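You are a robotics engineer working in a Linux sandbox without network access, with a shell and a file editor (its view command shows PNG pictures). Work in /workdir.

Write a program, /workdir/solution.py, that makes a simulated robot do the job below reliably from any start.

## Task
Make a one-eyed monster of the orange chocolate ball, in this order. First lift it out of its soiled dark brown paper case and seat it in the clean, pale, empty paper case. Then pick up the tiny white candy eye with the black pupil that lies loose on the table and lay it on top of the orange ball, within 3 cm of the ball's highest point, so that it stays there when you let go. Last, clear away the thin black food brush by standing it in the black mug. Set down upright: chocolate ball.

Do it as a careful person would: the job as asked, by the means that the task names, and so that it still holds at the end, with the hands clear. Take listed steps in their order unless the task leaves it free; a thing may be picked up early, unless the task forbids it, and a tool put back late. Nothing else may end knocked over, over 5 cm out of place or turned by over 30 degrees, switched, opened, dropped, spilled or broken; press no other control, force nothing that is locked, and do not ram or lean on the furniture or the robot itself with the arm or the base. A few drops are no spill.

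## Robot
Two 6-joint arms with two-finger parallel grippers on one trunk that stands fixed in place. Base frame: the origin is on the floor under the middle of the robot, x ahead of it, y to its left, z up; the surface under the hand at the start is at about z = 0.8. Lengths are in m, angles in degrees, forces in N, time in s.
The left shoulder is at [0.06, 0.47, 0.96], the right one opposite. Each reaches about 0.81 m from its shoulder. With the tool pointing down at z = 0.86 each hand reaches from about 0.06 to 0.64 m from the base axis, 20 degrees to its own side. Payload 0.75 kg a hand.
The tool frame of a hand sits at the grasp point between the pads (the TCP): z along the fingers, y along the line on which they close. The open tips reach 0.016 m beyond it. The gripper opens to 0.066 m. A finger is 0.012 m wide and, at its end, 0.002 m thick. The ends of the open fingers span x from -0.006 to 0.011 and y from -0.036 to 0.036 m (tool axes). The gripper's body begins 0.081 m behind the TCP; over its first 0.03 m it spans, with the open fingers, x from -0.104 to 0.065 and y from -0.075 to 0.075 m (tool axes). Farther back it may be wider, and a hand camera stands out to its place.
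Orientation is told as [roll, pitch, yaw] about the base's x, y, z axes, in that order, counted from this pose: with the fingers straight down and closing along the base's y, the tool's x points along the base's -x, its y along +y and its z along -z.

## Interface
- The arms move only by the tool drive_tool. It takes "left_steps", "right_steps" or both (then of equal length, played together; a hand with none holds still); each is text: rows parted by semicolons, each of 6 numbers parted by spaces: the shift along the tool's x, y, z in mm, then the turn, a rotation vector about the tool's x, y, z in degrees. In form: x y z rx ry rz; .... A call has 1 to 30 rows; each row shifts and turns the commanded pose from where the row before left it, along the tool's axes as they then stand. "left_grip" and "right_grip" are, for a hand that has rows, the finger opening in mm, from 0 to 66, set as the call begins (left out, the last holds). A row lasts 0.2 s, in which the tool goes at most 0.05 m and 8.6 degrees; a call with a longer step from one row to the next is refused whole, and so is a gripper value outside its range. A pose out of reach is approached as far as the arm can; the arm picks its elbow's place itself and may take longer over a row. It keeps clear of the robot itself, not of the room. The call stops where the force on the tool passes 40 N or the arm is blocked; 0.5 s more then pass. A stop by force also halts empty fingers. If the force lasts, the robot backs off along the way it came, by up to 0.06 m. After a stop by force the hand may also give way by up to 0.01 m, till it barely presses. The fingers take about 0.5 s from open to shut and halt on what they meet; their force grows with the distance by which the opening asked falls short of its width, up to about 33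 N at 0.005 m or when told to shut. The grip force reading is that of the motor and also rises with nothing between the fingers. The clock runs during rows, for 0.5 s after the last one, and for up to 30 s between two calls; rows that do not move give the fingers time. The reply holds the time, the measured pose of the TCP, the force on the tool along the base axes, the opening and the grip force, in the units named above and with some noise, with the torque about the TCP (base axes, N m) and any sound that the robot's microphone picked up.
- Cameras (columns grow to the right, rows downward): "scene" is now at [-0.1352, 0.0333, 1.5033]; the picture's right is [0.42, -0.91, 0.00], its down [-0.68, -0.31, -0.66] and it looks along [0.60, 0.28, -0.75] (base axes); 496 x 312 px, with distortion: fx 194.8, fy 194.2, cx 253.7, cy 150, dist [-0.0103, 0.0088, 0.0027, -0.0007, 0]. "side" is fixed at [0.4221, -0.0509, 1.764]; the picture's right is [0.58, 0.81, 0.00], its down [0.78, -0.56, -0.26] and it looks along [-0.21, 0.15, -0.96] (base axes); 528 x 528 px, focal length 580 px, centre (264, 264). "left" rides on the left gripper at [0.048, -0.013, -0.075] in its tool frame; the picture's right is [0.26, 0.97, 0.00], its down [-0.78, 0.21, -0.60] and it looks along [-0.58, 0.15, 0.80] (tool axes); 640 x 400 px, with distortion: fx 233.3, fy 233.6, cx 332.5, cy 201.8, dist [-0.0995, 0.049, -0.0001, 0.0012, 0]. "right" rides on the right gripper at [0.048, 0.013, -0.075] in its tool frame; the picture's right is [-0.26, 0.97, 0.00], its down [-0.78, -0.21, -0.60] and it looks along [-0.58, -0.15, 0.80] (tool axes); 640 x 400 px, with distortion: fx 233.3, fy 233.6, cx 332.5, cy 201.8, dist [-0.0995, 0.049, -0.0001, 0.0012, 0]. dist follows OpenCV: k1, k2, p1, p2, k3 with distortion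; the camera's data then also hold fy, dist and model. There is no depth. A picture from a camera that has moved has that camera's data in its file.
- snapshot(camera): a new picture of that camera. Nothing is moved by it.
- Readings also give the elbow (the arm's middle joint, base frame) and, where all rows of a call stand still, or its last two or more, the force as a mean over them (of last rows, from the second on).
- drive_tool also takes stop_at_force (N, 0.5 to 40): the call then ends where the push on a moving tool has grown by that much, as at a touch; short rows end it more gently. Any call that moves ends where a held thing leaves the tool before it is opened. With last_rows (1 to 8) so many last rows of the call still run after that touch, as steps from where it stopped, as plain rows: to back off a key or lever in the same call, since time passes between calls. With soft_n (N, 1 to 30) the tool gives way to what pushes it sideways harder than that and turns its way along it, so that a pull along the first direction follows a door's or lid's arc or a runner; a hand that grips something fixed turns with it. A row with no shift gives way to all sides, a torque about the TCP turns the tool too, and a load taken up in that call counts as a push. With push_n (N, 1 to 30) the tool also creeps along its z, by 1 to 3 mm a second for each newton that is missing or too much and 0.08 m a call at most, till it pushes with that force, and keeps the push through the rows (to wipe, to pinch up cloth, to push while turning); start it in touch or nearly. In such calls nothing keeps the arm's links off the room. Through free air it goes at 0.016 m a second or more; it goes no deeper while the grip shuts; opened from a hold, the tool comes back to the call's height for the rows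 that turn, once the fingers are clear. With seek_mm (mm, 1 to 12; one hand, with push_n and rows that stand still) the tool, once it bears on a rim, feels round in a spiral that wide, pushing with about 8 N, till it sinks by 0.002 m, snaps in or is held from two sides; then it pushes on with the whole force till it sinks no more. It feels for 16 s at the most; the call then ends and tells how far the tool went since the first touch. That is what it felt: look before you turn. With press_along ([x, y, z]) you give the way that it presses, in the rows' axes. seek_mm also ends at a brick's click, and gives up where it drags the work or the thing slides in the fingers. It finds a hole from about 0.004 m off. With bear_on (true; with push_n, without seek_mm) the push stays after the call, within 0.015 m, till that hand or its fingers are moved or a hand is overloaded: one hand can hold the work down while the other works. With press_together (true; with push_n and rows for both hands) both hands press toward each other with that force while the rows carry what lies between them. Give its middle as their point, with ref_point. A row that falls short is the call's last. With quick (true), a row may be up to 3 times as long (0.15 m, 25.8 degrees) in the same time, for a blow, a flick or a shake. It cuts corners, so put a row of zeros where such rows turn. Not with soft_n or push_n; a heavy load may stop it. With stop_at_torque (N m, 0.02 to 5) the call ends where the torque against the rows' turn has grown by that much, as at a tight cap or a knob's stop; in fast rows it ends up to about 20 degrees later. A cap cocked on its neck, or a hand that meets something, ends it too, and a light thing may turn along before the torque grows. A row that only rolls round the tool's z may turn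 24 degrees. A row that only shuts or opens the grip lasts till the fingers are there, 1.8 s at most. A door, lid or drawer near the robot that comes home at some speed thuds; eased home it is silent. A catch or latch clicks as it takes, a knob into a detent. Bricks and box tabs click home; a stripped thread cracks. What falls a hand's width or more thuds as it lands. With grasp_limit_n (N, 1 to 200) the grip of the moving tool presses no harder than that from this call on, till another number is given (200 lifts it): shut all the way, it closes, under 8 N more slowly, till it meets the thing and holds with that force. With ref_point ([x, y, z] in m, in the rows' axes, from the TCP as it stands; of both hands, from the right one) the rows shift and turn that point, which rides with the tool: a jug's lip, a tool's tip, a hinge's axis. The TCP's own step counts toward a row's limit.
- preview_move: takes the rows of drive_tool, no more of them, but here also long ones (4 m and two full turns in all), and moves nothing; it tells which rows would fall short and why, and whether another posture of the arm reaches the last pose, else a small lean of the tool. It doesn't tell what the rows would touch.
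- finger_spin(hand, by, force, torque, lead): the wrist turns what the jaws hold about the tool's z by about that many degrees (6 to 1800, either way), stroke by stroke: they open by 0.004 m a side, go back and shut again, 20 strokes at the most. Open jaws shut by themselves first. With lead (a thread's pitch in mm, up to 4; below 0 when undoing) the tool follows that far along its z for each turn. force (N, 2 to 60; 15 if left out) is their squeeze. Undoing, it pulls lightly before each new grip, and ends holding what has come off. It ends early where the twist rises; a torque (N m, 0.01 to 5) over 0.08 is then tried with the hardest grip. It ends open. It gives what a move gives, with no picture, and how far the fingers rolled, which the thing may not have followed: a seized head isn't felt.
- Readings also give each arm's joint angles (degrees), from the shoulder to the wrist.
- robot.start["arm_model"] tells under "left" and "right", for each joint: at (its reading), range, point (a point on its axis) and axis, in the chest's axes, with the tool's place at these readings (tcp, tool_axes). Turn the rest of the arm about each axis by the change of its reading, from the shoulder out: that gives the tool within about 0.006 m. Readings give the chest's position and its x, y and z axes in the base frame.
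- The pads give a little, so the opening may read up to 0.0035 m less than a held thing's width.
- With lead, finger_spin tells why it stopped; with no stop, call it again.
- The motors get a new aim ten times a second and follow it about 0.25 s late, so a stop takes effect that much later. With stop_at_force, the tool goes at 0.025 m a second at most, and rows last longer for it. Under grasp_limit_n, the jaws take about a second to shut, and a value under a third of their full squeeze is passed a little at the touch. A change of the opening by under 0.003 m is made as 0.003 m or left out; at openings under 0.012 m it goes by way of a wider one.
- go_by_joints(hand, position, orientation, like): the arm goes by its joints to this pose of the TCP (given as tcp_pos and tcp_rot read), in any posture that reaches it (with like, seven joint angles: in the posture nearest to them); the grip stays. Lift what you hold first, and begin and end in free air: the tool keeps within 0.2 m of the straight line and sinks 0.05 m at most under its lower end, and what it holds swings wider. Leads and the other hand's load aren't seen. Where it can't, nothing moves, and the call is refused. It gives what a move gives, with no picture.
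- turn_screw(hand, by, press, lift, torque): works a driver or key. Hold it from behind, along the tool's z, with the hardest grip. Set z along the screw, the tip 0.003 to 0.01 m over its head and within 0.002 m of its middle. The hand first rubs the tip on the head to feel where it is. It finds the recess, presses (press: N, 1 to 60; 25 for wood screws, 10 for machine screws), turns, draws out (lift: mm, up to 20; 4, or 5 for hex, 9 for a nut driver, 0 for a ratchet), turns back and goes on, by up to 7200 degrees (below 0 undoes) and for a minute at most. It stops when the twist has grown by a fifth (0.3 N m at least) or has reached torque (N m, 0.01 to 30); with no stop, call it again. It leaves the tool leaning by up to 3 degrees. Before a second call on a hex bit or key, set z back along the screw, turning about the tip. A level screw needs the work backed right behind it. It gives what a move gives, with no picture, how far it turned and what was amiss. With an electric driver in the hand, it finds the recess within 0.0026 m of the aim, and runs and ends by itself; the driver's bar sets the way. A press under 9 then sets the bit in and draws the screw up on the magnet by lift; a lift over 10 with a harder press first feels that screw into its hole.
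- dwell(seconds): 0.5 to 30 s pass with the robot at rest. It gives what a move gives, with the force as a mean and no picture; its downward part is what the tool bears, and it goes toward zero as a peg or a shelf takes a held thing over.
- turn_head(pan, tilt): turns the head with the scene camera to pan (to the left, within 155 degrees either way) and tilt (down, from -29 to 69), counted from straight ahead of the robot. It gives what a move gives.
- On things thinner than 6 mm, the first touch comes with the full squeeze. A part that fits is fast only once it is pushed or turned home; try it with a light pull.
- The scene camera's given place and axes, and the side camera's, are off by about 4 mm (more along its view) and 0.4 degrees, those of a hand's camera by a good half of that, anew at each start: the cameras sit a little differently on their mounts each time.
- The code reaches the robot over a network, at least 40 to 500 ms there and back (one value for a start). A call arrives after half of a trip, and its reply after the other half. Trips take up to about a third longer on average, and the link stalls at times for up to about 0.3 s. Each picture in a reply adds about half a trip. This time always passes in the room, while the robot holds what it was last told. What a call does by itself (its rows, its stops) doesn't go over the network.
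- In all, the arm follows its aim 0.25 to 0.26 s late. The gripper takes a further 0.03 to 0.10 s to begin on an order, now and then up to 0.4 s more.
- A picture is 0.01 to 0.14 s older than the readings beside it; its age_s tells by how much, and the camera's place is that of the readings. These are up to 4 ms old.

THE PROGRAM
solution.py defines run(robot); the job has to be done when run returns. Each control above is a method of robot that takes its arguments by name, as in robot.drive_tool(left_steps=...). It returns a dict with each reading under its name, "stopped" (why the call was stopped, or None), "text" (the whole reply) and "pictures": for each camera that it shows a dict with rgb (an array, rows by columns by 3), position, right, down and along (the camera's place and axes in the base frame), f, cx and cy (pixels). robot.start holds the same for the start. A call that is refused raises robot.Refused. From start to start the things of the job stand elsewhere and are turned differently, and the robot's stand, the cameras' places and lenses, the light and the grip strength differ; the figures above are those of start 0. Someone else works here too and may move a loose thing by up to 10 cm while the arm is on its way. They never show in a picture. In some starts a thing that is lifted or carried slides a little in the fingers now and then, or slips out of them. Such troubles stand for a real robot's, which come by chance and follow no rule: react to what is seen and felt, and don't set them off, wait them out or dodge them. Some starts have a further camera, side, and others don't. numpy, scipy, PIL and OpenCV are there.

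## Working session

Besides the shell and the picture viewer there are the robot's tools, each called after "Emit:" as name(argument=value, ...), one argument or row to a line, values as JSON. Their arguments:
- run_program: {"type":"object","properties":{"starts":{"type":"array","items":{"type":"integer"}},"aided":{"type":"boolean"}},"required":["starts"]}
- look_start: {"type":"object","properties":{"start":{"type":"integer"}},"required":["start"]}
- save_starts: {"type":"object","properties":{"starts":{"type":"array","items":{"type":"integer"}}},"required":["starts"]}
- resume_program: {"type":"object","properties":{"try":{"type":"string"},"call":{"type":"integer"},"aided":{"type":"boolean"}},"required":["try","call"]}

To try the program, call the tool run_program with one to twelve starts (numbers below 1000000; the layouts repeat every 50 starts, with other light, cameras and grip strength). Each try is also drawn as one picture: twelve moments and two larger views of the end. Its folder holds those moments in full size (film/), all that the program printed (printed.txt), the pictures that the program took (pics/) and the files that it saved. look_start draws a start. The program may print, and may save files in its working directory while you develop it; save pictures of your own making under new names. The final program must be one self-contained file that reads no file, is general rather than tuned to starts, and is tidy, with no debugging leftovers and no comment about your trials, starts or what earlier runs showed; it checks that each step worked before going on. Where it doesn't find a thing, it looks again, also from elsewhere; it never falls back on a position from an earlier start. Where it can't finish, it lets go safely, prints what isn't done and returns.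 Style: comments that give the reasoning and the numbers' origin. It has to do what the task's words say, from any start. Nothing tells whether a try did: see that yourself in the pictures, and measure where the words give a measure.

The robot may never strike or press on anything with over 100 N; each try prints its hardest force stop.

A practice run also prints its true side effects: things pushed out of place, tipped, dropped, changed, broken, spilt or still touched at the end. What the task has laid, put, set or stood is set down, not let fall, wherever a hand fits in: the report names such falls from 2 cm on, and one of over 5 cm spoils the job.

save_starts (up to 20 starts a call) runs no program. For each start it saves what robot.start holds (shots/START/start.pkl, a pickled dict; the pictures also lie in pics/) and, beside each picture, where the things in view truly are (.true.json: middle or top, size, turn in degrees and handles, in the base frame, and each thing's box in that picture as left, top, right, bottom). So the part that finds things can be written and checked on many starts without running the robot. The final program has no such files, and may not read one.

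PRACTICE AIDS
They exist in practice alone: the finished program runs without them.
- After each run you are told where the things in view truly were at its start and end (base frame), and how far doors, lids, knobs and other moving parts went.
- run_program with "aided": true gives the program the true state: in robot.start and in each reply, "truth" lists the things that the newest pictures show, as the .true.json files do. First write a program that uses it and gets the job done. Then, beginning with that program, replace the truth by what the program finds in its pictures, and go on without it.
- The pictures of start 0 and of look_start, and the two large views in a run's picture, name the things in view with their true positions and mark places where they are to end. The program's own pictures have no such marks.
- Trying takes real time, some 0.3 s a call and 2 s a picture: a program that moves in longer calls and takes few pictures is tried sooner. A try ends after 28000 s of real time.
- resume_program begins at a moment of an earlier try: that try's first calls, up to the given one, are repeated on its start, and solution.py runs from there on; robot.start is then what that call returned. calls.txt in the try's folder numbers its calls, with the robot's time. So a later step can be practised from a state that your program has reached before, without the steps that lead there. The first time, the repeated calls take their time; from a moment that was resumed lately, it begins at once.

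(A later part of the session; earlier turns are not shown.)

```bash
cd /workdir && cat src/a_head.py src/b_const.py src/c_view.py src/d_arm.py
```

```text
"""One-eyed chocolate monster: ball into the clean case, eye onto the ball, brush into the mug.

The arms' readings are off by several degrees and their joints stick, while the ball leaves
1 mm of play on either side of the open fingers. So the program first calibrates itself (each
hand camera against its fingertips, the joints against the table's pattern), then measures every
thing from close by just before it acts, and checks each step in a new picture.

Units are m, s, N and radians, unless a name or a comment says otherwise.
"""
import collections
import itertools

import cv2
import numpy as np
from scipy.ndimage import binary_closing, grey_closing, label, map_coordinates, uniform_filter1d
from scipy.optimize import least_squares

# ---------------------------------------------------------------- sizes

TABLE = 0.8                     # height of the table top
UP = np.array([0.0, 0.0, 1.0])
BALL_R = 0.032
BALL_Z = TABLE + 0.033          # its middle, when it rests on a case's paper floor
FOOT_R = 0.012                  # of the flat foot that it stands on
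FOOT_TILT = 2 * np.arctan(FOOT_R / BALL_R)      # tipped over, it rests on its side and the foot's edge
CASE_R = 0.0385                 # middle of the pleated rim
CASE_Z = TABLE + 0.029
PLEATS = 50
CASES = ("clean case", "soiled case")
EYE_H = 0.004
EYE_R = 0.0053
PUPIL_R = 0.0025
BRUSH_L = 0.153
BRUSH_Z = TABLE + 0.003         # its axis, when it lies on the table
BRUSH_GRIP = 0.035              # from its upper end: the fingers then stay 20 mm above the mug's rim
MUG_R = 0.039
RIM_R = 0.038                   # middle of its rim
MUG_Z = TABLE + 0.095
MUG_FLOOR = TABLE + 0.007

# The part of the table in which the hands can work: x from, x to, y from, y to.
ZONE = (0.16, 0.62, -0.36, 0.50)
BACK_X, BACK_Z = 0.645, 0.96    # behind it stand the decorations, the nearest candle this high
SAFE_Z = MUG_Z + 0.02           # fingertips at this height clear all that stands in it
MOVED = 0.012                   # two looks at a thing that hasn't been moved agree within this

# The gripper in tool axes. The fingers are wedges that end in an edge 9.7 mm long and 2.2 mm
# thick. All poses below are those of TIP, the point midway between the two edges.
TIP = np.array([0.0035, 0.0, 0.0165])
TIP_HALF = 0.0049
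TIP_THICK = 0.0022
FLARE_NEAR, FLARE_FAR = 0.208, 0.354    # slopes of a wedge's sides, toward and away from the camera
FLARE_OUT, FLARE_IN = 0.406, 0.095      # slopes of its back and of its pad
FULL_OPEN = 66                          # mm


class Trouble(Exception):
    """A step did not go as planned; it can be begun anew from a fresh look."""


class Missing(Exception):
    """A thing doesn't show from anywhere, so trying again is of no use."""


# ---------------------------------------------------------------- geometry

def unit(v):
    return v / np.linalg.norm(v, axis=-1, keepdims=True)


def rot(vector):
    return cv2.Rodrigues(np.asarray(vector, float))[0]


def rotvec(matrix):
    return cv2.Rodrigues(np.ascontiguousarray(matrix))[0].ravel()


def angle_about(axis, a, b):
    """The turn about a unit axis that brings a into the half plane of b."""
    return np.arctan2(axis @ np.cross(a, b), a @ b - (a @ axis) * (b @ axis))


def heading(angle):
    return np.stack([np.cos(angle), np.sin(angle), np.zeros_like(angle)], -1)


def circle(count):
    return heading(np.arange(count) * 2 * np.pi / count)


def attitude(yaw, lean):
    """Tool axes with the jaws level and the fingers leaning from straight down toward yaw."""
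    return rot(UP * yaw) @ rot([0.0, -lean, 0.0]) @ np.diag([-1.0, 1.0, -1.0])


def lean_of(tool):
    return np.arcsin(-tool[2, 0])


def tilt_of(base):
    """How far from upright a thing is whose base faces this way."""
    return np.arccos(np.clip(-base[2], -1, 1))


def at_height(point, z):
    return np.array([point[0], point[1], z])


def around(point, reach):
    """The part of the zone near a point."""
    x, y = np.clip(point[:2], ZONE[::2], ZONE[1::2])
    return (max(x - reach, ZONE[0]), min(x + reach, ZONE[1]), max(y - reach, ZONE[2]), min(y + reach, ZONE[3]))


def in_zone(points, zone):
    x, y = points[..., 0], points[..., 1]
    return (zone[0] < x) & (x < zone[1]) & (zone[2] < y) & (y < zone[3])


def apart(a, b):
    """Distance in plan; of two things with ends, the greater of the distances between them."""
    return float(np.linalg.norm((a - b)[..., :2], axis=-1).max())


def middle_of(place):
    return place.reshape(-1, 3).mean(0)


def best(options):
    """Of tuples that begin with a score, the one with the highest."""
    return max(options, key=lambda option: option[0])


# ---------------------------------------------------------------- pictures

class View:
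    """A picture with the pose and the lens of its camera."""

    def __init__(self, picture):
        self.rgb = picture["rgb"].astype(np.float32)
        self.place = np.array(picture["position"], float)
        self.axes = np.column_stack([picture["right"], picture["down"], picture["along"]])
        self.f = picture["f"]
        self.lens = np.array([[self.f, 0, picture["cx"]],
                              [0, picture.get("fy", self.f), picture["cy"]], [0, 0, 1]])
        self.dist = np.array(picture.get("dist", np.zeros(5)), float)
        self.free = np.ones(self.rgb.shape[:2], np.uint8)   # 0 where the own fingers hide the room
        self.grey = self.rgb[..., 0] + self.rgb[..., 1] + 10    # the warm light has little blue

    def pixels(self, points):
        """Where points appear; those behind the camera or far off its axis go off the picture."""
        local = (np.asarray(points) - self.place) @ self.axes
        depth = np.maximum(local[..., 2], 1e-6)
        x, y = np.clip(local[..., 0] / depth, -4, 4), np.clip(local[..., 1] / depth, -4, 4)
        k1, k2, p1, p2, k3 = self.dist
        rr = x * x + y * y
        gain = np.where(rr < 4, 1 + rr * (k1 + rr * (k2 + rr * k3)), 9.0)
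        u = x * gain + 2 * p1 * x * y + p2 * (rr + 2 * x * x)
        v = y * gain + p1 * (rr + 2 * y * y) + 2 * p2 * x * y
        return np.stack([self.lens[0, 0] * u + self.lens[0, 2],
                         self.lens[1, 1] * v + self.lens[1, 2]], -1)

    def rays(self, pixels):
        flat = cv2.undistortPointsIter(np.asarray(pixels, float).reshape(-1, 1, 2), self.lens,
                                       self.dist, None, None, (cv2.TERM_CRITERIA_COUNT, 20, 0))
        return unit(np.column_stack([flat[:, 0], np.ones(len(flat))]) @ self.axes.T)

    def on_level(self, pixels, z):
        rays = self.rays(pixels)
        return self.place + rays * (z - self.place[2]) / np.minimum(rays[:, 2:], -1e-3)

    def sample(self, image, points):
        return sample(image, self.pixels(points))

    def shows(self, points):
        pixels = self.pixels(points)
        return map_coordinates(self.free, [pixels[..., 1], pixels[..., 0]], order=0, cval=0) > 0

    def seen(self, image, points):
        """The image at those of the points that show; not a number if none does."""
        values, shown = self.sample(image, points), self.shows(points)
        return values[shown] if shown.any() else values * np.nan

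    def plan(self, image, grid):
        """The image as seen from straight above on a grid of points, and where it is valid."""
        pixels = self.pixels(grid).astype(np.float32)
        return (cv2.remap(image, pixels, None, cv2.INTER_LINEAR, borderMode=cv2.BORDER_REPLICATE),
                cv2.remap(self.free, pixels, None, cv2.INTER_NEAREST) > 0)

    def hide(self, middle, radius):
        """Blank out a ball, and 3 px round it."""
        way = middle - self.place
        first = unit(np.cross(way, self.axes[:, 1]))
        out = circle(40)[:, :2] @ [first, unit(np.cross(way, first))]
        size = np.tan(np.arcsin(radius / np.linalg.norm(way)) + 3 / self.f)
        cv2.fillPoly(self.free, [self.pixels(self.place + unit(way) + size * out).astype(np.int32)], 0)

    def wood(self, image=None):
        """The light of the bare table, which fills at least a quarter of any picture of it."""
        return np.percentile((self.grey if image is None else image)[self.free > 0], 80)

    def darkness(self, points, aside):
        """How much darker the points are than what lies to either side of them."""
        ground = np.minimum(self.sample(self.grey, points + aside), self.sample(self.grey, points - aside))
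        return (1 - self.sample(self.grey, points) / ground) * self.shows(points)

    def threads(self, middle, radius):
        """The share of a level circle's light that is lost to dark lines under 6 mm wide."""
        points = middle + radius * circle(int(2 * np.pi * radius / 0.0005))
        grey, shown = self.sample(self.grey, points), self.shows(points)
        return np.sum(shown * (1 - grey / grey_closing(grey, 13, mode="wrap"))) / max(shown.sum(), 1)


def sample(image, pixels):
    if image.ndim == 3:
        return np.stack([sample(image[..., c], pixels) for c in range(3)], -1)
    return map_coordinates(image, [pixels[..., 1], pixels[..., 0]], order=1, mode="nearest")


def level_grid(zone, z, step):
    x, y = np.meshgrid(np.arange(zone[0], zone[1], step), np.arange(zone[2], zone[3], step),
                       indexing="ij")
    return np.stack([x, y, np.full_like(x, z)], -1)


def blur(image, sigma, valid=None):
    """Gaussian mean, over the valid pixels alone if these are given."""
    if valid is None:
        return cv2.GaussianBlur(image.astype(np.float32), (0, 0), sigma)
    return blur(image * valid, sigma) / (blur(valid, sigma) + 1e-6)


def disc(radius):
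    size = 2 * int(round(radius)) + 1
    return cv2.getStructuringElement(cv2.MORPH_ELLIPSE, (size, size))


def ring(radius):
    """A kernel that holds just the rim of a disc."""
    return disc(round(radius)) - np.pad(disc(round(radius) - 1), 1)


def peaks(score, least, gap):
    """Rows and columns of a score's local maxima, the highest first."""
    found = np.argwhere((score > least) & (score == cv2.dilate(score, disc(gap))))
    return found[np.argsort(-score[tuple(found.T)])]


def half_way(profiles, starts, span):
    """For each row, the fractional index at which a step from starts to starts + span is half done."""
    part = np.take_along_axis(profiles, (starts[:, None] + np.arange(span + 1))[..., None], 1)
    step = part[:, -2:].mean(1) - part[:, :2].mean(1)
    done = np.einsum("nkc,nc->nk", part - part[:, :2].mean(1, keepdims=True), step)
    done = np.clip(done / ((step ** 2).sum(1, keepdims=True) + 1e-6), 0, 1)
    return starts + span + 0.5 - done.sum(1)


# ---------------------------------------------------------------- one arm

JOINTS = [0, 1, 3, 4, 5, 6]     # the third of the seven readings is a joint that this arm lacks
LEVERS = np.array([0.6, 0.6, 0.45, 0.2, 0.2, 0.08])     # roughly, from each joint to the tips
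# A joint starts to move when its aim lies this far below or above it. The shoulder carries the
# arm, so its band shifts and widens with the wrist's reach, by SAG for each metre.
BAND = np.radians([[-0.12, 0.0, -0.8, -0.1, -0.25, -0.15], [0.12, 0.4, 0.05, 0.1, 0.2, 0.15]])
SAG = np.radians([[0, -5.5, 0, 0, 0, 0], [0, -1.35, 0, 0, 0, 0]])
# The share of a miss that goes into a band. It is small since each move also scatters by 0.2 degrees.
LEARNING = np.array([0.1, 0.25, 0.25, 0.1, 0.2, 0.1])


def finger_corners(opening, depths):
    """For each finger, the corners of its cross sections at these depths behind the tips."""
    return np.array([[[x, side * (opening / 2 + y), -d] for d in depths
                      for x in (TIP_HALF + FLARE_NEAR * d, -TIP_HALF - FLARE_FAR * d)
                      for y in (0.0, TIP_THICK + FLARE_OUT * d)] for side in (-1, 1)])


class Chain:
    """The arm's kinematics, from the robot's own model. Its last three axes meet in the wrist."""

    def __init__(self, model, chest):
        self.limits = np.radians(model["range"])[JOINTS]
        self.points = np.array(model["point"])[JOINTS] + chest
        self.axes = unit(np.array(model["axis"])[JOINTS])
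        self.tool = rot(rotvec(np.transpose(model["tool_axes"])))
        self.tcp = np.array(model["tcp"]) + chest
        # Restate the model for all joints at zero.
        self.tcp, self.tool, self.points, self.axes = self.walk(-np.radians(model["at"])[JOINTS])
        self.shoulder = self.points[1]
        self.upper = self.points[2] - self.shoulder
        self.fore = self.points[4] - self.points[2]
        self.wrist = self.tool.T @ (self.points[4] - self.tcp)
        self.straight = angle_about(self.axes[2], self.fore, self.upper)

    def walk(self, q):
        turn, shift, points, axes = np.eye(3), np.zeros(3), [], []
        for point, axis, angle in zip(self.points, self.axes, q):
            points.append(turn @ point + shift)
            axes.append(turn @ axis)
            turn = turn @ rot(axis * angle)
            shift = points[-1] - turn @ point
        return turn @ self.tcp + shift, turn @ self.tool, np.array(points), np.array(axes)

    def pose(self, q):
        return self.walk(q)[:2]

    def jacobian(self, q):
        tcp, _, points, axes = self.walk(q)
        return np.vstack([np.cross(axes, tcp - points).T, axes.T])

    def solve(self, tcp, tool):
        """Joint angles with the elbow up and the wrist bent down, or None out of reach."""
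        a = self.axes
        reach = tcp + tool @ self.wrist - self.shoulder
        upper, fore = np.linalg.norm(self.upper), np.linalg.norm(self.fore)
        bend = (reach @ reach - upper ** 2 - fore ** 2) / (2 * upper * fore)
        if abs(bend) > 1:
            return None
        q = np.zeros(6)
        q[0] = angle_about(a[0], np.cross(a[1], UP), reach)
        q[2] = self.straight + np.arccos(bend)
        q[1] = angle_about(a[1], self.upper + rot(a[2] * q[2]) @ self.fore,
                           rot(-a[0] * q[0]) @ reach)
        rest = (rot(a[0] * q[0]) @ rot(a[1] * q[1]) @ rot(a[2] * q[2])).T @ tool @ self.tool.T
        q[4] = np.arccos(np.clip(a[3] @ rest @ a[5] * np.sign(a[3] @ a[5]), -1, 1))
        q[3] = angle_about(a[3], rot(a[4] * q[4]) @ a[5], rest @ a[5])
        q[5] = angle_about(a[5], a[4], (rot(a[3] * q[3]) @ rot(a[4] * q[4])).T @ rest @ a[4])
        return q


class Arm:
    """One arm with its camera. Joint angles here are readings; poses are calibrated ones."""

    def __init__(self, robot, side):
        self.robot, self.side = robot, side
        self.sign = 1 if side == "left" else -1
        start = robot.start
        self.chain = Chain(start["arm_model"][side], np.array(start["chest position"]))
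        self.offsets = np.zeros(6)      # true joint angles less their readings
        self.tip = TIP.copy()           # the fingertips' true place on the wrist
        self.learnt = np.zeros((2, 6))  # what free moves have shown about the friction bands
        self.take(start)
        self.aim = self.q.copy()
        self.mm = FULL_OPEN             # the opening last asked for
        self.load = np.empty((0, 3))    # points of what it holds, from the tips in tool axes
        view = View(start["pictures"][side])
        tcp, tool = self.chain.pose(self.q)
        self.lens_place = tool.T @ (view.place - tcp) - TIP     # the camera, seen from the tips
        self.lens_axes = rot(rotvec(tool.T @ view.axes))

    def take(self, reply):
        """Note a reply's readings. The TCP is read finer than the joints, so it refines them."""
        q = np.radians(reply[self.side + "_joint angles"])[JOINTS]
        roll, pitch, yaw = np.radians(reply[self.side + "_tcp_rot"])
        tool = rot(UP * yaw) @ rot([0, pitch, 0]) @ rot([roll, 0, 0]) @ attitude(0, 0)
        tcp, rough = self.chain.pose(q)
        miss = np.r_[reply[self.side + "_tcp_pos"] - tcp, rotvec(tool @ rough.T)]
        # Weights are one over the readings' steps: 0.1 mm, 0.1 degrees.
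        weight = np.repeat([1e4, 573.0], 3)
        rows = np.vstack([self.chain.jacobian(q) * weight[:, None], np.eye(6) * 573.0])
        self.q = q + np.linalg.lstsq(rows, np.r_[miss * weight, np.zeros(6)], rcond=None)[0]
        self.opening = reply[self.side + "_opening"]
        self.squeeze = reply[self.side + "_finger_force"]

    def pose(self, q=None):
        tcp, tool = self.chain.pose((self.q if q is None else q) + self.offsets)
        return tcp + tool @ self.tip, tool

    def joints(self, tip, tool):
        """Readings at which the fingertips have this pose, or None if the arm can't take it well."""
        q = self.chain.solve(tip - tool @ self.tip, tool)
        if q is None:
            return None
        q = q - self.offsets
        return q if self.leeway(q) > 0 else None

    def leeway(self, q):
        """How far the joints are from their stops and from a stretched elbow or a straight wrist.

        4 degrees are kept in hand at the stops for the friction bands; near the two singular
        postures small steps of the tool would take large ones of the joints.
        """
        limits = self.chain.limits
        return min((q - limits[:, 0]).min() - np.radians(4), (limits[:, 1] - q).min() - np.radians(4),
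                   q[2] - self.chain.straight - np.radians(14), q[4] - np.radians(12))

    def bearing(self, point):
        """The yaw at which the hand points away from its shoulder."""
        return np.arctan2(*(point - self.chain.shoulder)[1::-1])

    # ------------------------------------------------------------ motion

    def jump(self, q):
        """Go through free air by the joints. This also tells where the aim is after a stop."""
        tcp, tool = self.chain.pose(q)
        turn = tool @ attitude(0, 0).T
        angles = [np.arctan2(turn[2, 1], turn[2, 2]), -np.arcsin(turn[2, 0]),
                  np.arctan2(turn[1, 0], turn[0, 0])]
        self.take(self.robot.go_by_joints(
            hand=self.side, position=tcp.tolist(), orientation=np.degrees(angles).tolist(),
            like=np.degrees(np.insert(q, 2, 0.0)).tolist()))
        self.aim = q.copy()

    def send(self, aims, **options):
        """Play joint aims as rows of drive_tool, which allows 30 rows of 50 mm and 8.6 degrees."""
        rows, aim = [], self.aim
        tcp, tool = self.chain.pose(aim)
        for goal in aims:
            end, end_tool = self.chain.pose(goal)
            parts = int(max(np.linalg.norm(end - tcp) / 0.045,
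                            np.linalg.norm(rotvec(tool.T @ end_tool)) / np.radians(7.8))) + 1
            for q in np.linspace(aim, goal, parts + 1)[1:]:
                end, end_tool = self.chain.pose(q)
                row = np.r_[tool.T @ (end - tcp) * 1000, np.degrees(rotvec(tool.T @ end_tool))]
                rows.append((" ".join("%.4f" % value for value in row), q))
                tcp, tool = end, end_tool
            aim = goal
        for first in range(0, len(rows), 30):
            part = rows[first:first + 30]
            reply = self.robot.drive_tool(
                **{self.side + "_steps": "; ".join(text for text, _ in part)}, **options)
            self.take(reply)
            self.aim = part[-1][1].copy()
            if reply["stopped"]:
                self.aim = self.q.copy()
                raise Trouble("the %s arm was stopped: %s" % (self.side, reply["stopped"]))

    def band(self, q):
        return BAND + SAG * apart(self.chain.walk(q)[2][4], self.chain.shoulder) + self.learnt

    def follow(self, path, free=True):
        """Go along joint waypoints, one a row, with each joint's aim led by its friction band.

        With free false the hand may touch something, so nothing is learnt about the bands.
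        """
        last, lead, aims = self.q, self.aim - self.q, []
        way = np.zeros(6, int)
        for q in path:
            # A step that moves the tips by under 0.5 mm isn't worth crossing a band for.
            moving = np.abs(q - last) * LEVERS > 0.0005
            way = np.where(moving, np.sign(q - last), way).astype(int)
            lead = np.choose(way + 1, [self.band(q)[0], lead, self.band(q)[1]])
            if not aims:
                aims.append(last + lead)    # take up the slack first, so that all start together
            last = np.where(moving, q, last)
            aims.append(last + lead)
        self.send(aims + aims[-1:] * 2)     # two still rows let the joints come to rest
        if free:
            miss = np.clip(last - self.q, -np.radians(1), np.radians(1))
            self.learnt += LEARNING * miss * [way < 0, way > 0]

    def line(self, tip, tool, step):
        """Joint waypoints for a straight move of the fingertips, step apart."""
        here, now = self.pose()
        turn = rotvec(tool @ now.T)
        count = int(max(np.linalg.norm(tip - here) / step, np.linalg.norm(turn) / np.radians(6))) + 1
        path = []
        for part in np.arange(1, count + 1) / count:
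            turned = rot(turn * part) @ now
            q = self.chain.solve(here + (tip - here) * part - turned @ self.tip, turned)
            if q is None or self.leeway(q - self.offsets) < -np.radians(3.5):
                raise Trouble("the %s arm can't go straight there" % self.side)
            path.append(q - self.offsets)
        return path

    def slide(self, tip, tool=None, step=0.012, within=None, free=True):
        """Move straight; with within, correct until the fingertips are that near."""
        tool = self.pose()[1] if tool is None else tool
        self.follow(self.line(tip, tool, step), free)
        for _ in range(3 if within else 0):
            if np.linalg.norm(self.pose()[0] - tip) < within:
                break
            self.follow(self.line(tip, tool, step), free)

    def lower(self, tip, tool, past=0.012):
        """Go down to 4 mm above tip, then 2 mm at a time to past below it; True if held up before.

        With its joints on their bands' edges the hand follows such a step to 0.5 mm, so a lag of
        2 mm is a touch, of 2 to 3 N. Higher up than expected, it may be slack and has to be greater.
        """
        self.slide(tip + 0.004 * UP, tool, step=0.004, free=False)
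        aim, lag = None, 0.0
        for _ in range(16):
            here, now = self.pose()
            step = min(here[2] - tip[2] + past, 0.002)
            if step < 0.0005:
                break
            change = self.line(here - step * UP, now, 1)[-1] - self.q
            if aim is None:     # the joints that do most of the work have their slack taken up
                edges = self.q + self.band(self.q)
                aim = np.where(np.abs(change) * LEVERS < step / 2, self.aim, np.where(
                    change > 0, np.maximum(self.aim, edges[1]), np.minimum(self.aim, edges[0])))
            aim = aim + change
            self.send([aim] * 3)
            z = self.pose()[0][2]
            lag = 0.0 if here[2] - z > 0.7 * step else lag + step - max(here[2] - z, 0)
            print("# touch", 1000 * (self.pose()[0] - tip), 1000 * lag)  # DEV
            if here[2] - z < step / 2 and lag > 0.0018 + np.clip(z - tip[2] - 0.001, 0, 0.003):
                # Ease off to 1 mm: else the fingers would drag, or sink when they let go.
                self.send([aim - change * (lag - 0.001) / step] * 2)
                return True
        return False

    def rise(self, height):
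        """Go straight up, slowly and without learning: the fingers may be touching something."""
        self.slide(self.pose()[0] + height * UP, step=0.006, free=False)

    def grip(self, mm, newtons=200):
        """Set the opening, and wait until the jaws stand still."""
        self.mm = mm
        self.send([self.aim] * 4, **{self.side + "_grip": mm, "grasp_limit_n": newtons})
        for _ in range(5):
            before = self.opening
            if abs(before - mm / 1000) < 0.001:
                break
            self.send([self.aim] * 2)
            if abs(self.opening - before) < 0.0003:
                break

    # ------------------------------------------------------------ the hand camera

    def mount(self, view, q):
        tip, tool = self.pose(q)
        view.place, view.axes = tip + tool @ self.lens_place, tool @ self.lens_axes

    def look(self):
        view = View(self.robot.snapshot(camera=self.side)["pictures"][self.side])
        view.arm, view.q, view.opening = self, self.q.copy(), self.opening
        self.mount(view, self.q)
        self.mask_fingers(view)
        return view

    def mask_links(self, view):
        """Blank out the arm in the head's picture: its links are 60 mm thick, its hand 110 mm."""
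        _, shoulder, elbow, _, wrist, _ = self.chain.walk(self.q + self.offsets)[2]
        tip, tool = self.pose()
        for first, last, radius in ((shoulder, elbow, 0.03), (elbow, wrist, 0.03),
                                    (wrist, tip - 0.05 * tool[:, 2], 0.055)):
            for point in np.linspace(first, last, 14):
                view.hide(point, radius)

    def mask_fingers(self, view):
        """Blank out the fingers, as far back as the camera sees them."""
        tip, tool = self.pose(view.q)
        view.free[:] = 1
        for corners in finger_corners(view.opening, (0.0, 0.08)):
            edges = np.linspace(corners[:, None], corners[None], 9).reshape(-1, 3)
            pixels = np.clip(view.pixels(tip + edges @ tool.T), -2000, 2000)
            cv2.fillConvexPoly(view.free, cv2.convexHull(pixels.astype(np.int32)), 0)
        view.free = cv2.erode(view.free, disc(4))
```

```bash
cd /workdir && cat src/e_cal.py src/f1_ball.py src/f2_eye.py src/f3_case.py
```

```text
# ---------------------------------------------------------------- calibration

def finger_outline(opening):
    """Points on the three edges that outline each fingertip, their directions and a point inside."""
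    points, along, inside = [], [], []
    for side in (-1, 1):
        near = np.array([TIP_HALF, side * (opening / 2 + 0.00015), 0.0])
        far = near * [-1, 1, 1]
        edges = ((near, far - near, np.linspace(0.3, 0.7, 4)),
                 (far, 0.03 * np.array([-FLARE_FAR, side * FLARE_IN, -1]), np.linspace(0.15, 0.9, 10)),
                 (near + [0, side * TIP_THICK, 0], 0.02 * np.array([FLARE_NEAR, side * FLARE_OUT, -1]),
                  np.linspace(0.2, 0.9, 10)))
        for first, direction, parts in edges:
            points += [first + direction * part for part in parts]
            along += [direction * 0.01] * len(parts)
            inside += [[0.002, side * (opening / 2 + 0.0015), -0.01]] * len(parts)
    return np.array(points), np.array(along), np.array(inside)


def calibrate_mount(arm, views):
    """Fit the camera's place on the hand to the outline of the black fingers in its pictures."""
    place, axes = arm.lens_place, arm.lens_axes
    spread = np.repeat([0.002, np.radians(0.2)], 3)     # the mount's stated error

    def seen(view, points, x):
        view.place, view.axes = place + x[:3] * spread[:3], rot(x[3:] * spread[3:]) @ axes
        return view.pixels(points)

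    x = np.zeros(6)
    for reach in (18, 9, 5, 3):     # px; 18 covers three times the stated error
        found = []
        for view in views:
            points, along, inside = finger_outline(view.opening)
            pixels = seen(view, points, x)
            across = unit((seen(view, points + along, x) - pixels) @ [[0, 1], [-1, 0]])
            across *= np.sign(((pixels - seen(view, inside, x)) * across).sum(1))[:, None]
            steps = np.arange(-reach - 3, reach + 3.1, 0.25)
            profiles = sample(view.rgb[..., 0], pixels[:, None] + across[:, None] * steps[:, None])
            # The edge is a rise out of black within 5 px; only bright backgrounds count.
            rise = (profiles[:, 20:] - profiles[:, :-20]) * (profiles[:, :-20] < 75)
            edge = steps[0] + 0.25 * half_way(profiles[..., None], rise.argmax(1), 20)
            good = rise.max(1) > 80
            found.append((view, points[good], (pixels + across * edge[:, None])[good], across[good]))

        def misses(x):
            return np.concatenate([0.3 * x] + [((seen(view, points, x) - pixels) * across).sum(1)
                                               for view, points, pixels, across in found])

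        x = least_squares(misses, x, loss="soft_l1", f_scale=0.3).x
    fitting = np.sum(np.abs(misses(x)[6:]) < 0.7)
    if fitting < 40:
        raise Trouble("the %s fingertips don't show clearly in their camera" % arm.side)
    arm.lens_place, arm.lens_axes = place + x[:3] * spread[:3], rot(x[3:] * spread[3:]) @ axes
    for view in views:
        arm.mount(view, view.q)
        arm.mask_fingers(view)


def table_matches(views, step, reach):
    """Spots of the table's pattern that two views share: (view, its ray, other view, its ray).

    The views are compared as seen from above, where they differ by little more than a shift
    of up to reach. Rays are in the cameras' own axes.
    """
    grid = level_grid((0.2, 0.76, -0.5, 0.6), TABLE, step)
    half, reach = 12, int(reach / step)
    plans = []
    for view in views:
        plan, valid = view.plan(np.log(view.grey), grid)
        ray = grid - view.place
        valid &= np.hypot(ray[..., 0], ray[..., 1]) < -1.7 * ray[..., 2]    # steeper than 30 degrees
        pattern = (blur(plan, 1.0, valid) - blur(plan, 5.0, valid)) * valid     # without the shadows
        plans.append((pattern, cv2.erode(valid.astype(np.uint8), np.ones((2 * half + 1,) * 2),
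                                         borderValue=0)))
    matches = []
    for i, (pattern, valid) in enumerate(plans):
        corners = cv2.goodFeaturesToTrack(pattern, 120, 0.002, half, mask=valid, blockSize=9)
        for j, (other, other_valid) in enumerate(plans[:i] if corners is not None else []):
            other = np.pad(other, reach)
            pairs = []
            for c, r in corners[:, 0].astype(int):
                if not other_valid[r, c]:
                    continue
                fit = cv2.matchTemplate(other[r - half:r + half + 2 * reach + 1,
                                              c - half:c + half + 2 * reach + 1],
                                        pattern[r - half:r + half + 1, c - half:c + half + 1],
                                        cv2.TM_CCOEFF_NORMED)
                _, best, _, (u, v) = cv2.minMaxLoc(fit)
                if best < 0.75 or not (0 < u < 2 * reach and 0 < v < 2 * reach):
                    continue
                # A parabola through the peak gives the fraction of a cell.
                shift = [k - reach + (a - b) / (2 * (a + b - 2 * best) - 1e-9) for k, a, b in
                         ((v, fit[v - 1, u], fit[v + 1, u]), (u, fit[v, u - 1], fit[v, u + 1]))]
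                pairs.append([grid[r, c], grid[r, c] + np.r_[shift, 0] * step])
            matches += [(i, (a - views[i].place) @ views[i].axes, j,
                         (b - views[j].place) @ views[j].axes) for a, b in pairs]
    return [np.array(column) for column in zip(*matches)]


def calibrate_joints(arms, views):
    """Find the joints' offsets at which all views agree on where the table's pattern lies."""
    # What to expect: the wrists carry most of the stated 2 to 6 degrees, the tips some millimetres.
    spread = np.r_[np.radians([1, 1, 1, 3, 3, 3]), [0.002] * 3]

    def adopt(x):
        for arm, values in zip(arms, x.reshape(-1, 9) * spread):
            arm.offsets, arm.tip = values[:6], TIP + values[6:]
        for view in views:
            view.arm.mount(view, view.q)

    def spots(index, rays):
        places = np.array([view.place for view in views])[index]
        rays = np.einsum("nij,nj->ni", np.array([view.axes for view in views])[index], rays)
        return places[:, :2] + rays[:, :2] * (TABLE - places[:, 2:]) / rays[:, 2:]

    x = np.concatenate([np.r_[arm.offsets, arm.tip - TIP] / spread for arm in arms])
    # Six degrees at 0.4 m shift the pattern by 40 mm. Things that stand up from the table give
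    # false matches, which the tightening loss leaves out.
    for step, reach, scales in ((0.002, 0.05, (8, 3, 1.5)), (0.002, 0.016, (2, 1)),
                                (0.001, 0.005, (0.5,))):
        matches = table_matches(views, step, reach)
        if not matches or len(matches[0]) < 60:
            raise Trouble("the hand cameras share too little of the table's pattern")

        def misses(x):
            adopt(x)
            return 1000 * (spots(*matches[:2]) - spots(*matches[2:]))

        for scale in scales:
            for _ in range(3):
                weight = 1 / np.sqrt(scale ** 2 + (misses(x) ** 2).sum(1, keepdims=True))
                weight *= weight * scale
                x = least_squares(lambda x: np.r_[x, (misses(x) * weight).ravel()], x, max_nfev=4).x
    left = np.median(np.linalg.norm(misses(x), axis=1))
    print("# cal", left)  # DEV
    if left > 2:    # mm; a pixel covers about one
        raise Trouble("the pictures of the table don't agree")


# ---------------------------------------------------------------- finding the ball

def orange(rgb, share=0.47):
    """The ball's colour: the wood has over half as much green as red, and twice this much blue."""
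    red, green, blue = np.moveaxis(rgb, -1, 0)
    return (green < share * red) & (blue < 0.16 * red) & (red > 70)


def fit_ball(view, way):
    """Fit a sphere to the outline near where way (from the camera) puts it.

    Returns the corrected way and the share of the whole outline that was seen and fits.
    """
    turns = np.linspace(0, 2 * np.pi, 120, endpoint=False)
    for slack in (0.3, 0.12, 0.05):
        axis, size = unit(way), np.arcsin(min(BALL_R / np.linalg.norm(way), 0.7))
        first = unit(np.cross(axis, view.axes[:, 1]))
        out = np.outer(np.cos(turns), first) + np.outer(np.sin(turns), np.cross(axis, first))
        reach = slack * size * view.f + 5       # px; an edge is up to 5 px wide
        angles = size + np.arange(-reach, reach, 0.25) / view.f
        points = view.place + np.cos(angles)[:, None] * axis + np.sin(angles)[:, None] * out[:, None]
        profiles = view.sample(view.rgb, points)
        redness = profiles @ [1.0, -1.0, -1.0]
        drop = (redness[:, :-20] - redness[:, 20:]) * orange(profiles[:, :-20])
        starts = drop.argmax(1)
        edges = angles[0] + 0.25 * half_way(profiles, starts, 20) / view.f
        rays = np.cos(edges)[:, None] * axis + np.sin(edges)[:, None] * out
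        rays = rays[(drop.max(1) > 25) & view.shows(view.place + rays)]
        if len(rays) < 20:
            return way, 0.0

        def misses(way):
            size = np.arcsin(min(BALL_R / np.linalg.norm(way), 0.7))
            return (np.arccos(np.clip(rays @ unit(way), -1, 1)) - size) * view.f

        way = least_squares(misses, way, loss="cauchy", f_scale=0.5, x_scale=0.001).x
    return way, np.sum(np.abs(misses(way)) < 0.8) / len(turns)


def ball_guesses(view):
    """Ways from the camera to where balls would fill the widest orange patches.

    A brown thing behind the ball may merge with it, so a narrower range of hues is tried too.
    """
    for share in (0.47, 0.37):
        mask = (orange(blur(view.rgb, 0.7), share) * view.free).astype(np.uint8)
        outlines = cv2.findContours(cv2.morphologyEx(mask, cv2.MORPH_OPEN, disc(2)), cv2.RETR_EXTERNAL,
                                    cv2.CHAIN_APPROX_NONE)[0]
        for outline in sorted(outlines, key=cv2.contourArea)[-3:]:
            patch = cv2.fillPoly(np.zeros_like(mask), [outline], 1)     # with its highlights
            if patch.sum() > 80:
                rays = view.rays(np.argwhere(patch)[::3, ::-1])
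                axis = unit(rays.mean(0))
                # A disc's radius is the root of twice its mean squared distance from the middle.
                size = np.sqrt(2 * np.mean(np.arccos(np.clip(rays @ axis, -1, 1)) ** 2))
                yield axis * BALL_R / np.sin(size)


def find_balls(view, zone=ZONE):
    """Orange balls on the table as (share of the outline that fits, middle), the clearest first."""
    balls = []
    guesses = [np.array([np.mean(zone[:2]), np.mean(zone[2:]), BALL_Z]) - view.place]
    for guess in guesses + list(ball_guesses(view)):
        way, share = fit_ball(view, guess)
        middle, far = view.place + way, np.linalg.norm(way)
        # The size tells the distance to a tenth; from afar the known height tells it better.
        if share > 0.35 and abs(middle[2] - BALL_Z) < 0.1 * far:
            if far > 0.22:
                middle = view.place + way * (BALL_Z - view.place[2]) / way[2]
            if in_zone(middle, zone):
                balls.append((share, middle))
    return sorted(balls, key=lambda ball: -ball[0])


def find_foot(view, ball):
    return 0.0, -UP


# ---------------------------------------------------------------- finding the eye

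def find_dots(view, zone, z, radius, wary):
    """Dark dots of about this radius at height z as (clearness, place), the clearest first.

    A dot is clear if it is much darker than the darkest spot on a ring round it, and, to a wary
    look, that spot little darker than the ring's mean: lines and crossings of the lace fail at this.
    """
    grid = level_grid(zone, z, radius / 5)
    plan, valid = view.plan(view.grey, grid)
    plan, kernel = blur(plan, 1.2) * valid, ring(8)
    darkest = cv2.erode(plan, kernel, borderValue=0)
    mean = cv2.filter2D(plan, -1, kernel / kernel.sum()) + 1
    clearness = (darkest - plan - wary * (mean - darkest)) / mean
    # A dot has to be 3 px across, and on something light: shadows take away up to two thirds.
    clearness *= valid & (np.linalg.norm(grid - view.place, axis=-1) < view.f * radius / 1.4)
    clearness *= mean > 0.22 * view.wood()
    dots = []
    for r, c in peaks(clearness, 0.14, 10):
        window = np.s_[r - 7:r + 8, c - 7:c + 8]
        weight = np.maximum(darkest[r, c] + plan[r, c] - 2 * plan[window], 0) * disc(7)
        place = np.tensordot(weight, grid[window], 2) / weight.sum()
        # Threads that run outward from the dot count against it.
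        dots.append((clearness[r, c] - 3 * wary * view.threads(place, 3.2 * radius), place))
    return sorted((dot for dot in dots if dot[0] > 0.14), key=lambda dot: -dot[0])


def find_backs(view, zone, z, wary):
    """Even, pale discs of the eye's size at height z as (clearness, place), the clearest first."""
    step = 0.0008
    grid = level_grid(np.add(zone, [-0.011, 0.011, -0.011, 0.011]), z, step)
    rgb, valid = view.plan(view.rgb, grid)
    red, green, blue = np.moveaxis(blur(rgb, 0.8) + 5, -1, 0)
    pale = np.log(green + 2 * blue) - 0.6 * np.log(red)     # sugar has a tenth more of it than wood
    inner, outer, beyond = (np.array([np.roll(pale, -np.round(radius / step * way[:2]).astype(int), (0, 1))
                                      for way in circle(12)]) for radius in (0.0036, 0.007, 0.0104))
    rise = np.clip(inner - outer, -0.1, 0.12)
    # A patch of light on the wood goes on fading beyond the edge, and a highlight is uneven.
    fading, uneven = np.clip(outer - beyond, 0, 0.1).mean(0), np.vstack([inner, pale[None]]).std(0)
    clearness = rise.mean(0) - uneven - (rise.std(0) + fading + uneven) * (1 if wary else 0.3)
    clearness *= cv2.erode(valid.astype(np.uint8), disc(10 if wary else 4), borderValue=0) * in_zone(grid, zone)
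    clearness *= (np.linalg.norm(grid - view.place, axis=-1) < 0.3) & (red + green > 0.3 * view.wood())
    return [(6 * clearness[r, c], grid[r, c]) for r, c in peaks(clearness * ~orange(rgb), 0.025, 10)]


def find_eyes(view, zone=ZONE, z=TABLE + EYE_H, wary=True):
    """The eye by its pupil or by its white back, which is faint in this light; the clearest first.

    Where it is known to be, there is no need to be wary, which a finger's shadow would spoil.
    """
    sights = find_dots(view, zone, z, PUPIL_R, wary) + find_backs(view, zone, z, wary)
    return sorted(sights, key=lambda sight: -sight[0])


def find_blots(view, zone=ZONE):
    """Dark blots: knots in the wood, but also an eye on its edge, with its shaded face and shadow."""
    return find_dots(view, zone, TABLE + 0.003, 0.007, False)


def eye_on_ball(view, ball):
    """(clearness, place) of the likeliest eye up to 40 degrees, or 25 mm, from a ball's top.

    Whichever way up it lies, it has a ring of white, with a share of green to red that is higher
    by 0.15 to 0.3 than the orange round it. A highlight is smaller, and adds under 0.1.
    """
    slopes = level_grid((-0.7, 0.71, -0.7, 0.71), 0, 0.028).reshape(-1, 3)
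    axes = np.array([rot(slope) for slope in slopes if np.linalg.norm(slope) < 0.7])
    places, rims = ball + (BALL_R + EYE_H) * axes[..., 2], circle(16) @ axes.transpose(0, 2, 1)
    share = (view.rgb[..., 1] + 5) / (view.rgb[..., 0] + 5)
    white, skin = (view.sample(share, places[:, None] + radius * rims) for radius in (0.0038, 0.009))
    clearness = np.percentile(white, 20, axis=1) - np.percentile(skin, 60, axis=1)
    facing = (unit(view.place - places) * axes[..., 2]).sum(1) > 0.4
    return best(zip(clearness * facing * view.shows(places), places))


# ---------------------------------------------------------------- finding the clean case and the mug

def fit_circle(view, middle, radius, edges):
    """Fit a level circle to the places where edges(profiles) finds it along outward lines.

    Returns the middle, the share of the circle that shows, and the share that also fits.
    """
    out = circle(120)
    radii = radius + np.arange(-0.009, 0.0091, 0.00025)
    for _ in range(2):
        points = middle + out[:, None] * radii[:, None]
        shown = view.shows(points[:, ::18]).all(1)
        index, clear = edges(view.sample(view.rgb, points))
        found = (middle + out * (radii[0] + 0.00025 * index)[:, None])[shown & clear]
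        if len(found) < 15:
            return middle, shown.mean(), 0.0

        def misses(xy):
            return 1000 * (np.linalg.norm(found[:, :2] - xy, axis=1) - radius)

        middle = np.r_[least_squares(misses, middle[:2], loss="cauchy", x_scale=0.001).x, middle[2]]
    return middle, shown.mean(), np.sum(np.abs(misses(middle[:2])) < 2) / len(out)


def case_edges(profiles):
    """Going outward, the paper's shaded inside gives way to something at least a seventh lighter."""
    # The mean over five lines, two pleats, evens out the teeth of the rim.
    light = uniform_filter1d(profiles @ [0.0, 1.0, 1.5] + 10, 5, axis=0, mode="wrap")
    rise = np.log(light[:, 24:] / light[:, :-24])
    return half_way(light[..., None], rise.argmax(1), 24), rise.max(1) > 0.14


def find_cases(view, zone=ZONE):
    """Pale paper cases as (share of the rim that fits, middle of the rim), the clearest first."""
    step = 0.0015
    grid = level_grid(np.add(zone, [-0.05, 0.05, -0.05, 0.05]), CASE_Z, step)
    plan, valid = view.plan(np.log(view.rgb @ np.float32([0, 1, 1.5]) + 10), grid)
    slope = np.stack(np.gradient(blur(plan, 1.2, valid)), -1)
    # Faint and strong edges get the same vote, for the circles that they run round.
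    slope *= (valid / (np.linalg.norm(slope, axis=-1) + 0.03))[..., None]
    kernel = ring(CASE_R / step)
    outward = np.indices(kernel.shape) - len(kernel) // 2
    votes = sum(cv2.filter2D(slope[..., k], -1, outward[k] * kernel / (kernel.sum() * CASE_R / step))
                for k in (0, 1))
    cases = []
    for r, c in peaks(votes * in_zone(grid, zone).astype(np.float32), 0.12, 12)[:6]:
        middle, shown, fitting = fit_circle(view, grid[r, c], CASE_R, case_edges)
        if fitting < max(0.25, 0.6 * shown):
            continue
        inside = view.seen(view.rgb, middle + np.vstack([0.02 * circle(60), 0.03 * circle(60)]))
        outside = view.seen(view.rgb, middle + 0.048 * circle(60))
        # The paper keeps about 0.45 of the table's green and 0.35 of its blue. The soiled case
        # and the mug are far darker, the ball has no blue, and the lace is full of threads.
        red, green, blue = np.median(inside, 0) / np.percentile(outside, 70, 0)
        if 0.27 < green < 0.7 and 0.17 < blue < 0.9 * red and view.threads(middle, 0.025) < 0.07:
            cases.append((fitting, middle))
    return sorted(cases, key=lambda case: -case[0])


def find_pleats(view, middle):
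    """A case within 10 mm of middle, by the rhythm of its rim: (how well it keeps it, middle).

    This needs a close view, but only a third of the rim: the rest may be behind the ball.
    """
    middles = level_grid(np.repeat(middle[:2], 2) + [-0.01, 0.01, -0.01, 0.01], CASE_Z, 0.0007)
    beat = np.tile([1, 1j, -1, -1j], PLEATS)
    total = 0
    for radius in (CASE_R - 0.0015, CASE_R):
        points = middles[:, :, None] + radius * circle(4 * PLEATS)
        # Two pleats at a time give a phase; faint and strong ones get the same vote.
        phase = uniform_filter1d(np.log(view.sample(view.grey, points)) * beat, 8, mode="wrap")
        shown = uniform_filter1d(1.0 * view.shows(points), 8, mode="wrap") > 0.99
        total = total + np.mean(shown * phase / (np.abs(phase) + 0.015), -1) / 2
    peak = np.unravel_index(np.abs(total).argmax(), total.shape)
    return abs(total[peak]) / max(shown[peak].mean(), 0.35), middles[peak]


def find_mugs(view, zone=ZONE):
    """Dark mugs as (clearness, middle of the rim), the clearest first.

    The rim is lighter than some of what lies beside it and darker than the rest, so only the
    direction of the edges counts; squaring the slope as a complex number drops its sign.
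    """
    step = 0.001
    grid = level_grid(np.add(zone, [-0.05, 0.05, -0.05, 0.05]), MUG_Z, step)
    plan, valid = view.plan(np.log(view.rgb @ np.float32([0, 1, 1.5]) + 10), grid)
    slope = np.tensordot([1, 1j], np.gradient(blur(plan, 0.8, valid)), 1)
    strength = blur(np.abs(slope) ** 2, 1.5, valid) + 0.015 ** 2   # the wood's grain stays below this
    kernel = ring(RIM_R / step).astype(np.float32)
    outward = np.exp(2j * np.angle(np.tensordot([1, 1j], np.indices(kernel.shape) - len(kernel) // 2, 1)))
    votes = sum(cv2.filter2D(blur(part(slope ** 2), 1.5, valid) * valid / strength, -1, part(outward) * kernel)
                for part in (np.real, np.imag))
    votes /= np.maximum(cv2.filter2D(np.float32(valid), -1, kernel), 0.6 * kernel.sum())
    mugs, red = [], view.rgb[..., 0] / view.wood(view.rgb[..., 0])
    for r, c in peaks(blur(votes, 1) * in_zone(grid, zone), 0.42, 15):
        middle = grid[r, c]
        body = np.vstack([at_height(middle, z) + 0.025 * circle(12) for z in (TABLE + 0.02, TABLE + 0.05)])
        body, ground = (view.seen(red, part) for part in (body, at_height(middle, TABLE) + 0.07 * circle(36)))
        # The inside keeps half of the table's red and the wall a quarter, but the ball 0.7.
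        clearness = votes[r, c] - np.median(body)
        if (clearness > 0.22 and np.median(body) < 0.6 and np.percentile(ground, 75) > 0.65
                and view.threads(middle, 0.025) < 0.05):
            mugs.append((clearness, middle))
    return sorted(mugs, key=lambda mug: -mug[0])


def mug_contrast(view, mug):
    """How much darker the foot of a mug within 9 mm of this place is than the table round it.

    This serves when a hand hides the rim. It is not a number if the foot is hidden too.
    """
    facing = np.arctan2(*(view.place - mug)[1::-1]) + np.radians(np.arange(-90, 91, 15))
    wall = np.vstack([0.031 * heading(facing) + UP * z for z in (0.008, 0.025, 0.045)])
    ground = np.vstack([0.049 * heading(facing)] + [0.049 * heading(facing[::12]) + UP * z for z in (0.02, 0.04)])
    middles = level_grid(np.repeat(mug[:2], 2) + [-0.009, 0.01, -0.009, 0.01], TABLE, 0.003).reshape(-1, 1, 3)
    # The glaze keeps a quarter of the table's light, and a shadow over a half.
    light = np.clip(view.grey / view.wood(), 0.25, 0.55) / 0.3
    (outside, some), (inside, more) = ((view.sample(light, middles + part), view.shows(middles + part))
                                       for part in (ground, wall))
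    if min(some.mean(), more.mean()) < 0.5:
        return np.nan
    return np.max((outside * some).sum(1) / (some.sum(1) + 1e-6) - (inside * more).sum(1) / (more.sum(1) + 1e-6))


def handle_places(mug, view):
    """Which of 36 directions the mug's handle may lie in: all but those where the table shows."""
    arc = np.array([[0.06, 0.076], [0.072, 0.055], [0.064, 0.035]])     # from the axis, above the table
    points = at_height(mug, TABLE) + circle(36)[:, None] * arc[:, :1] + UP * arc[:, 1:]
    # The handle is 10 mm thick and each point may be 4 mm off, so look all round it.
    near = points[:, :, None] + 0.004 * np.vstack([np.eye(3), -np.eye(3)])
    light = (view.sample(view.grey, near) > 0.55 * view.wood()) & view.shows(near)
    return ~light.all(2).any(1)
```

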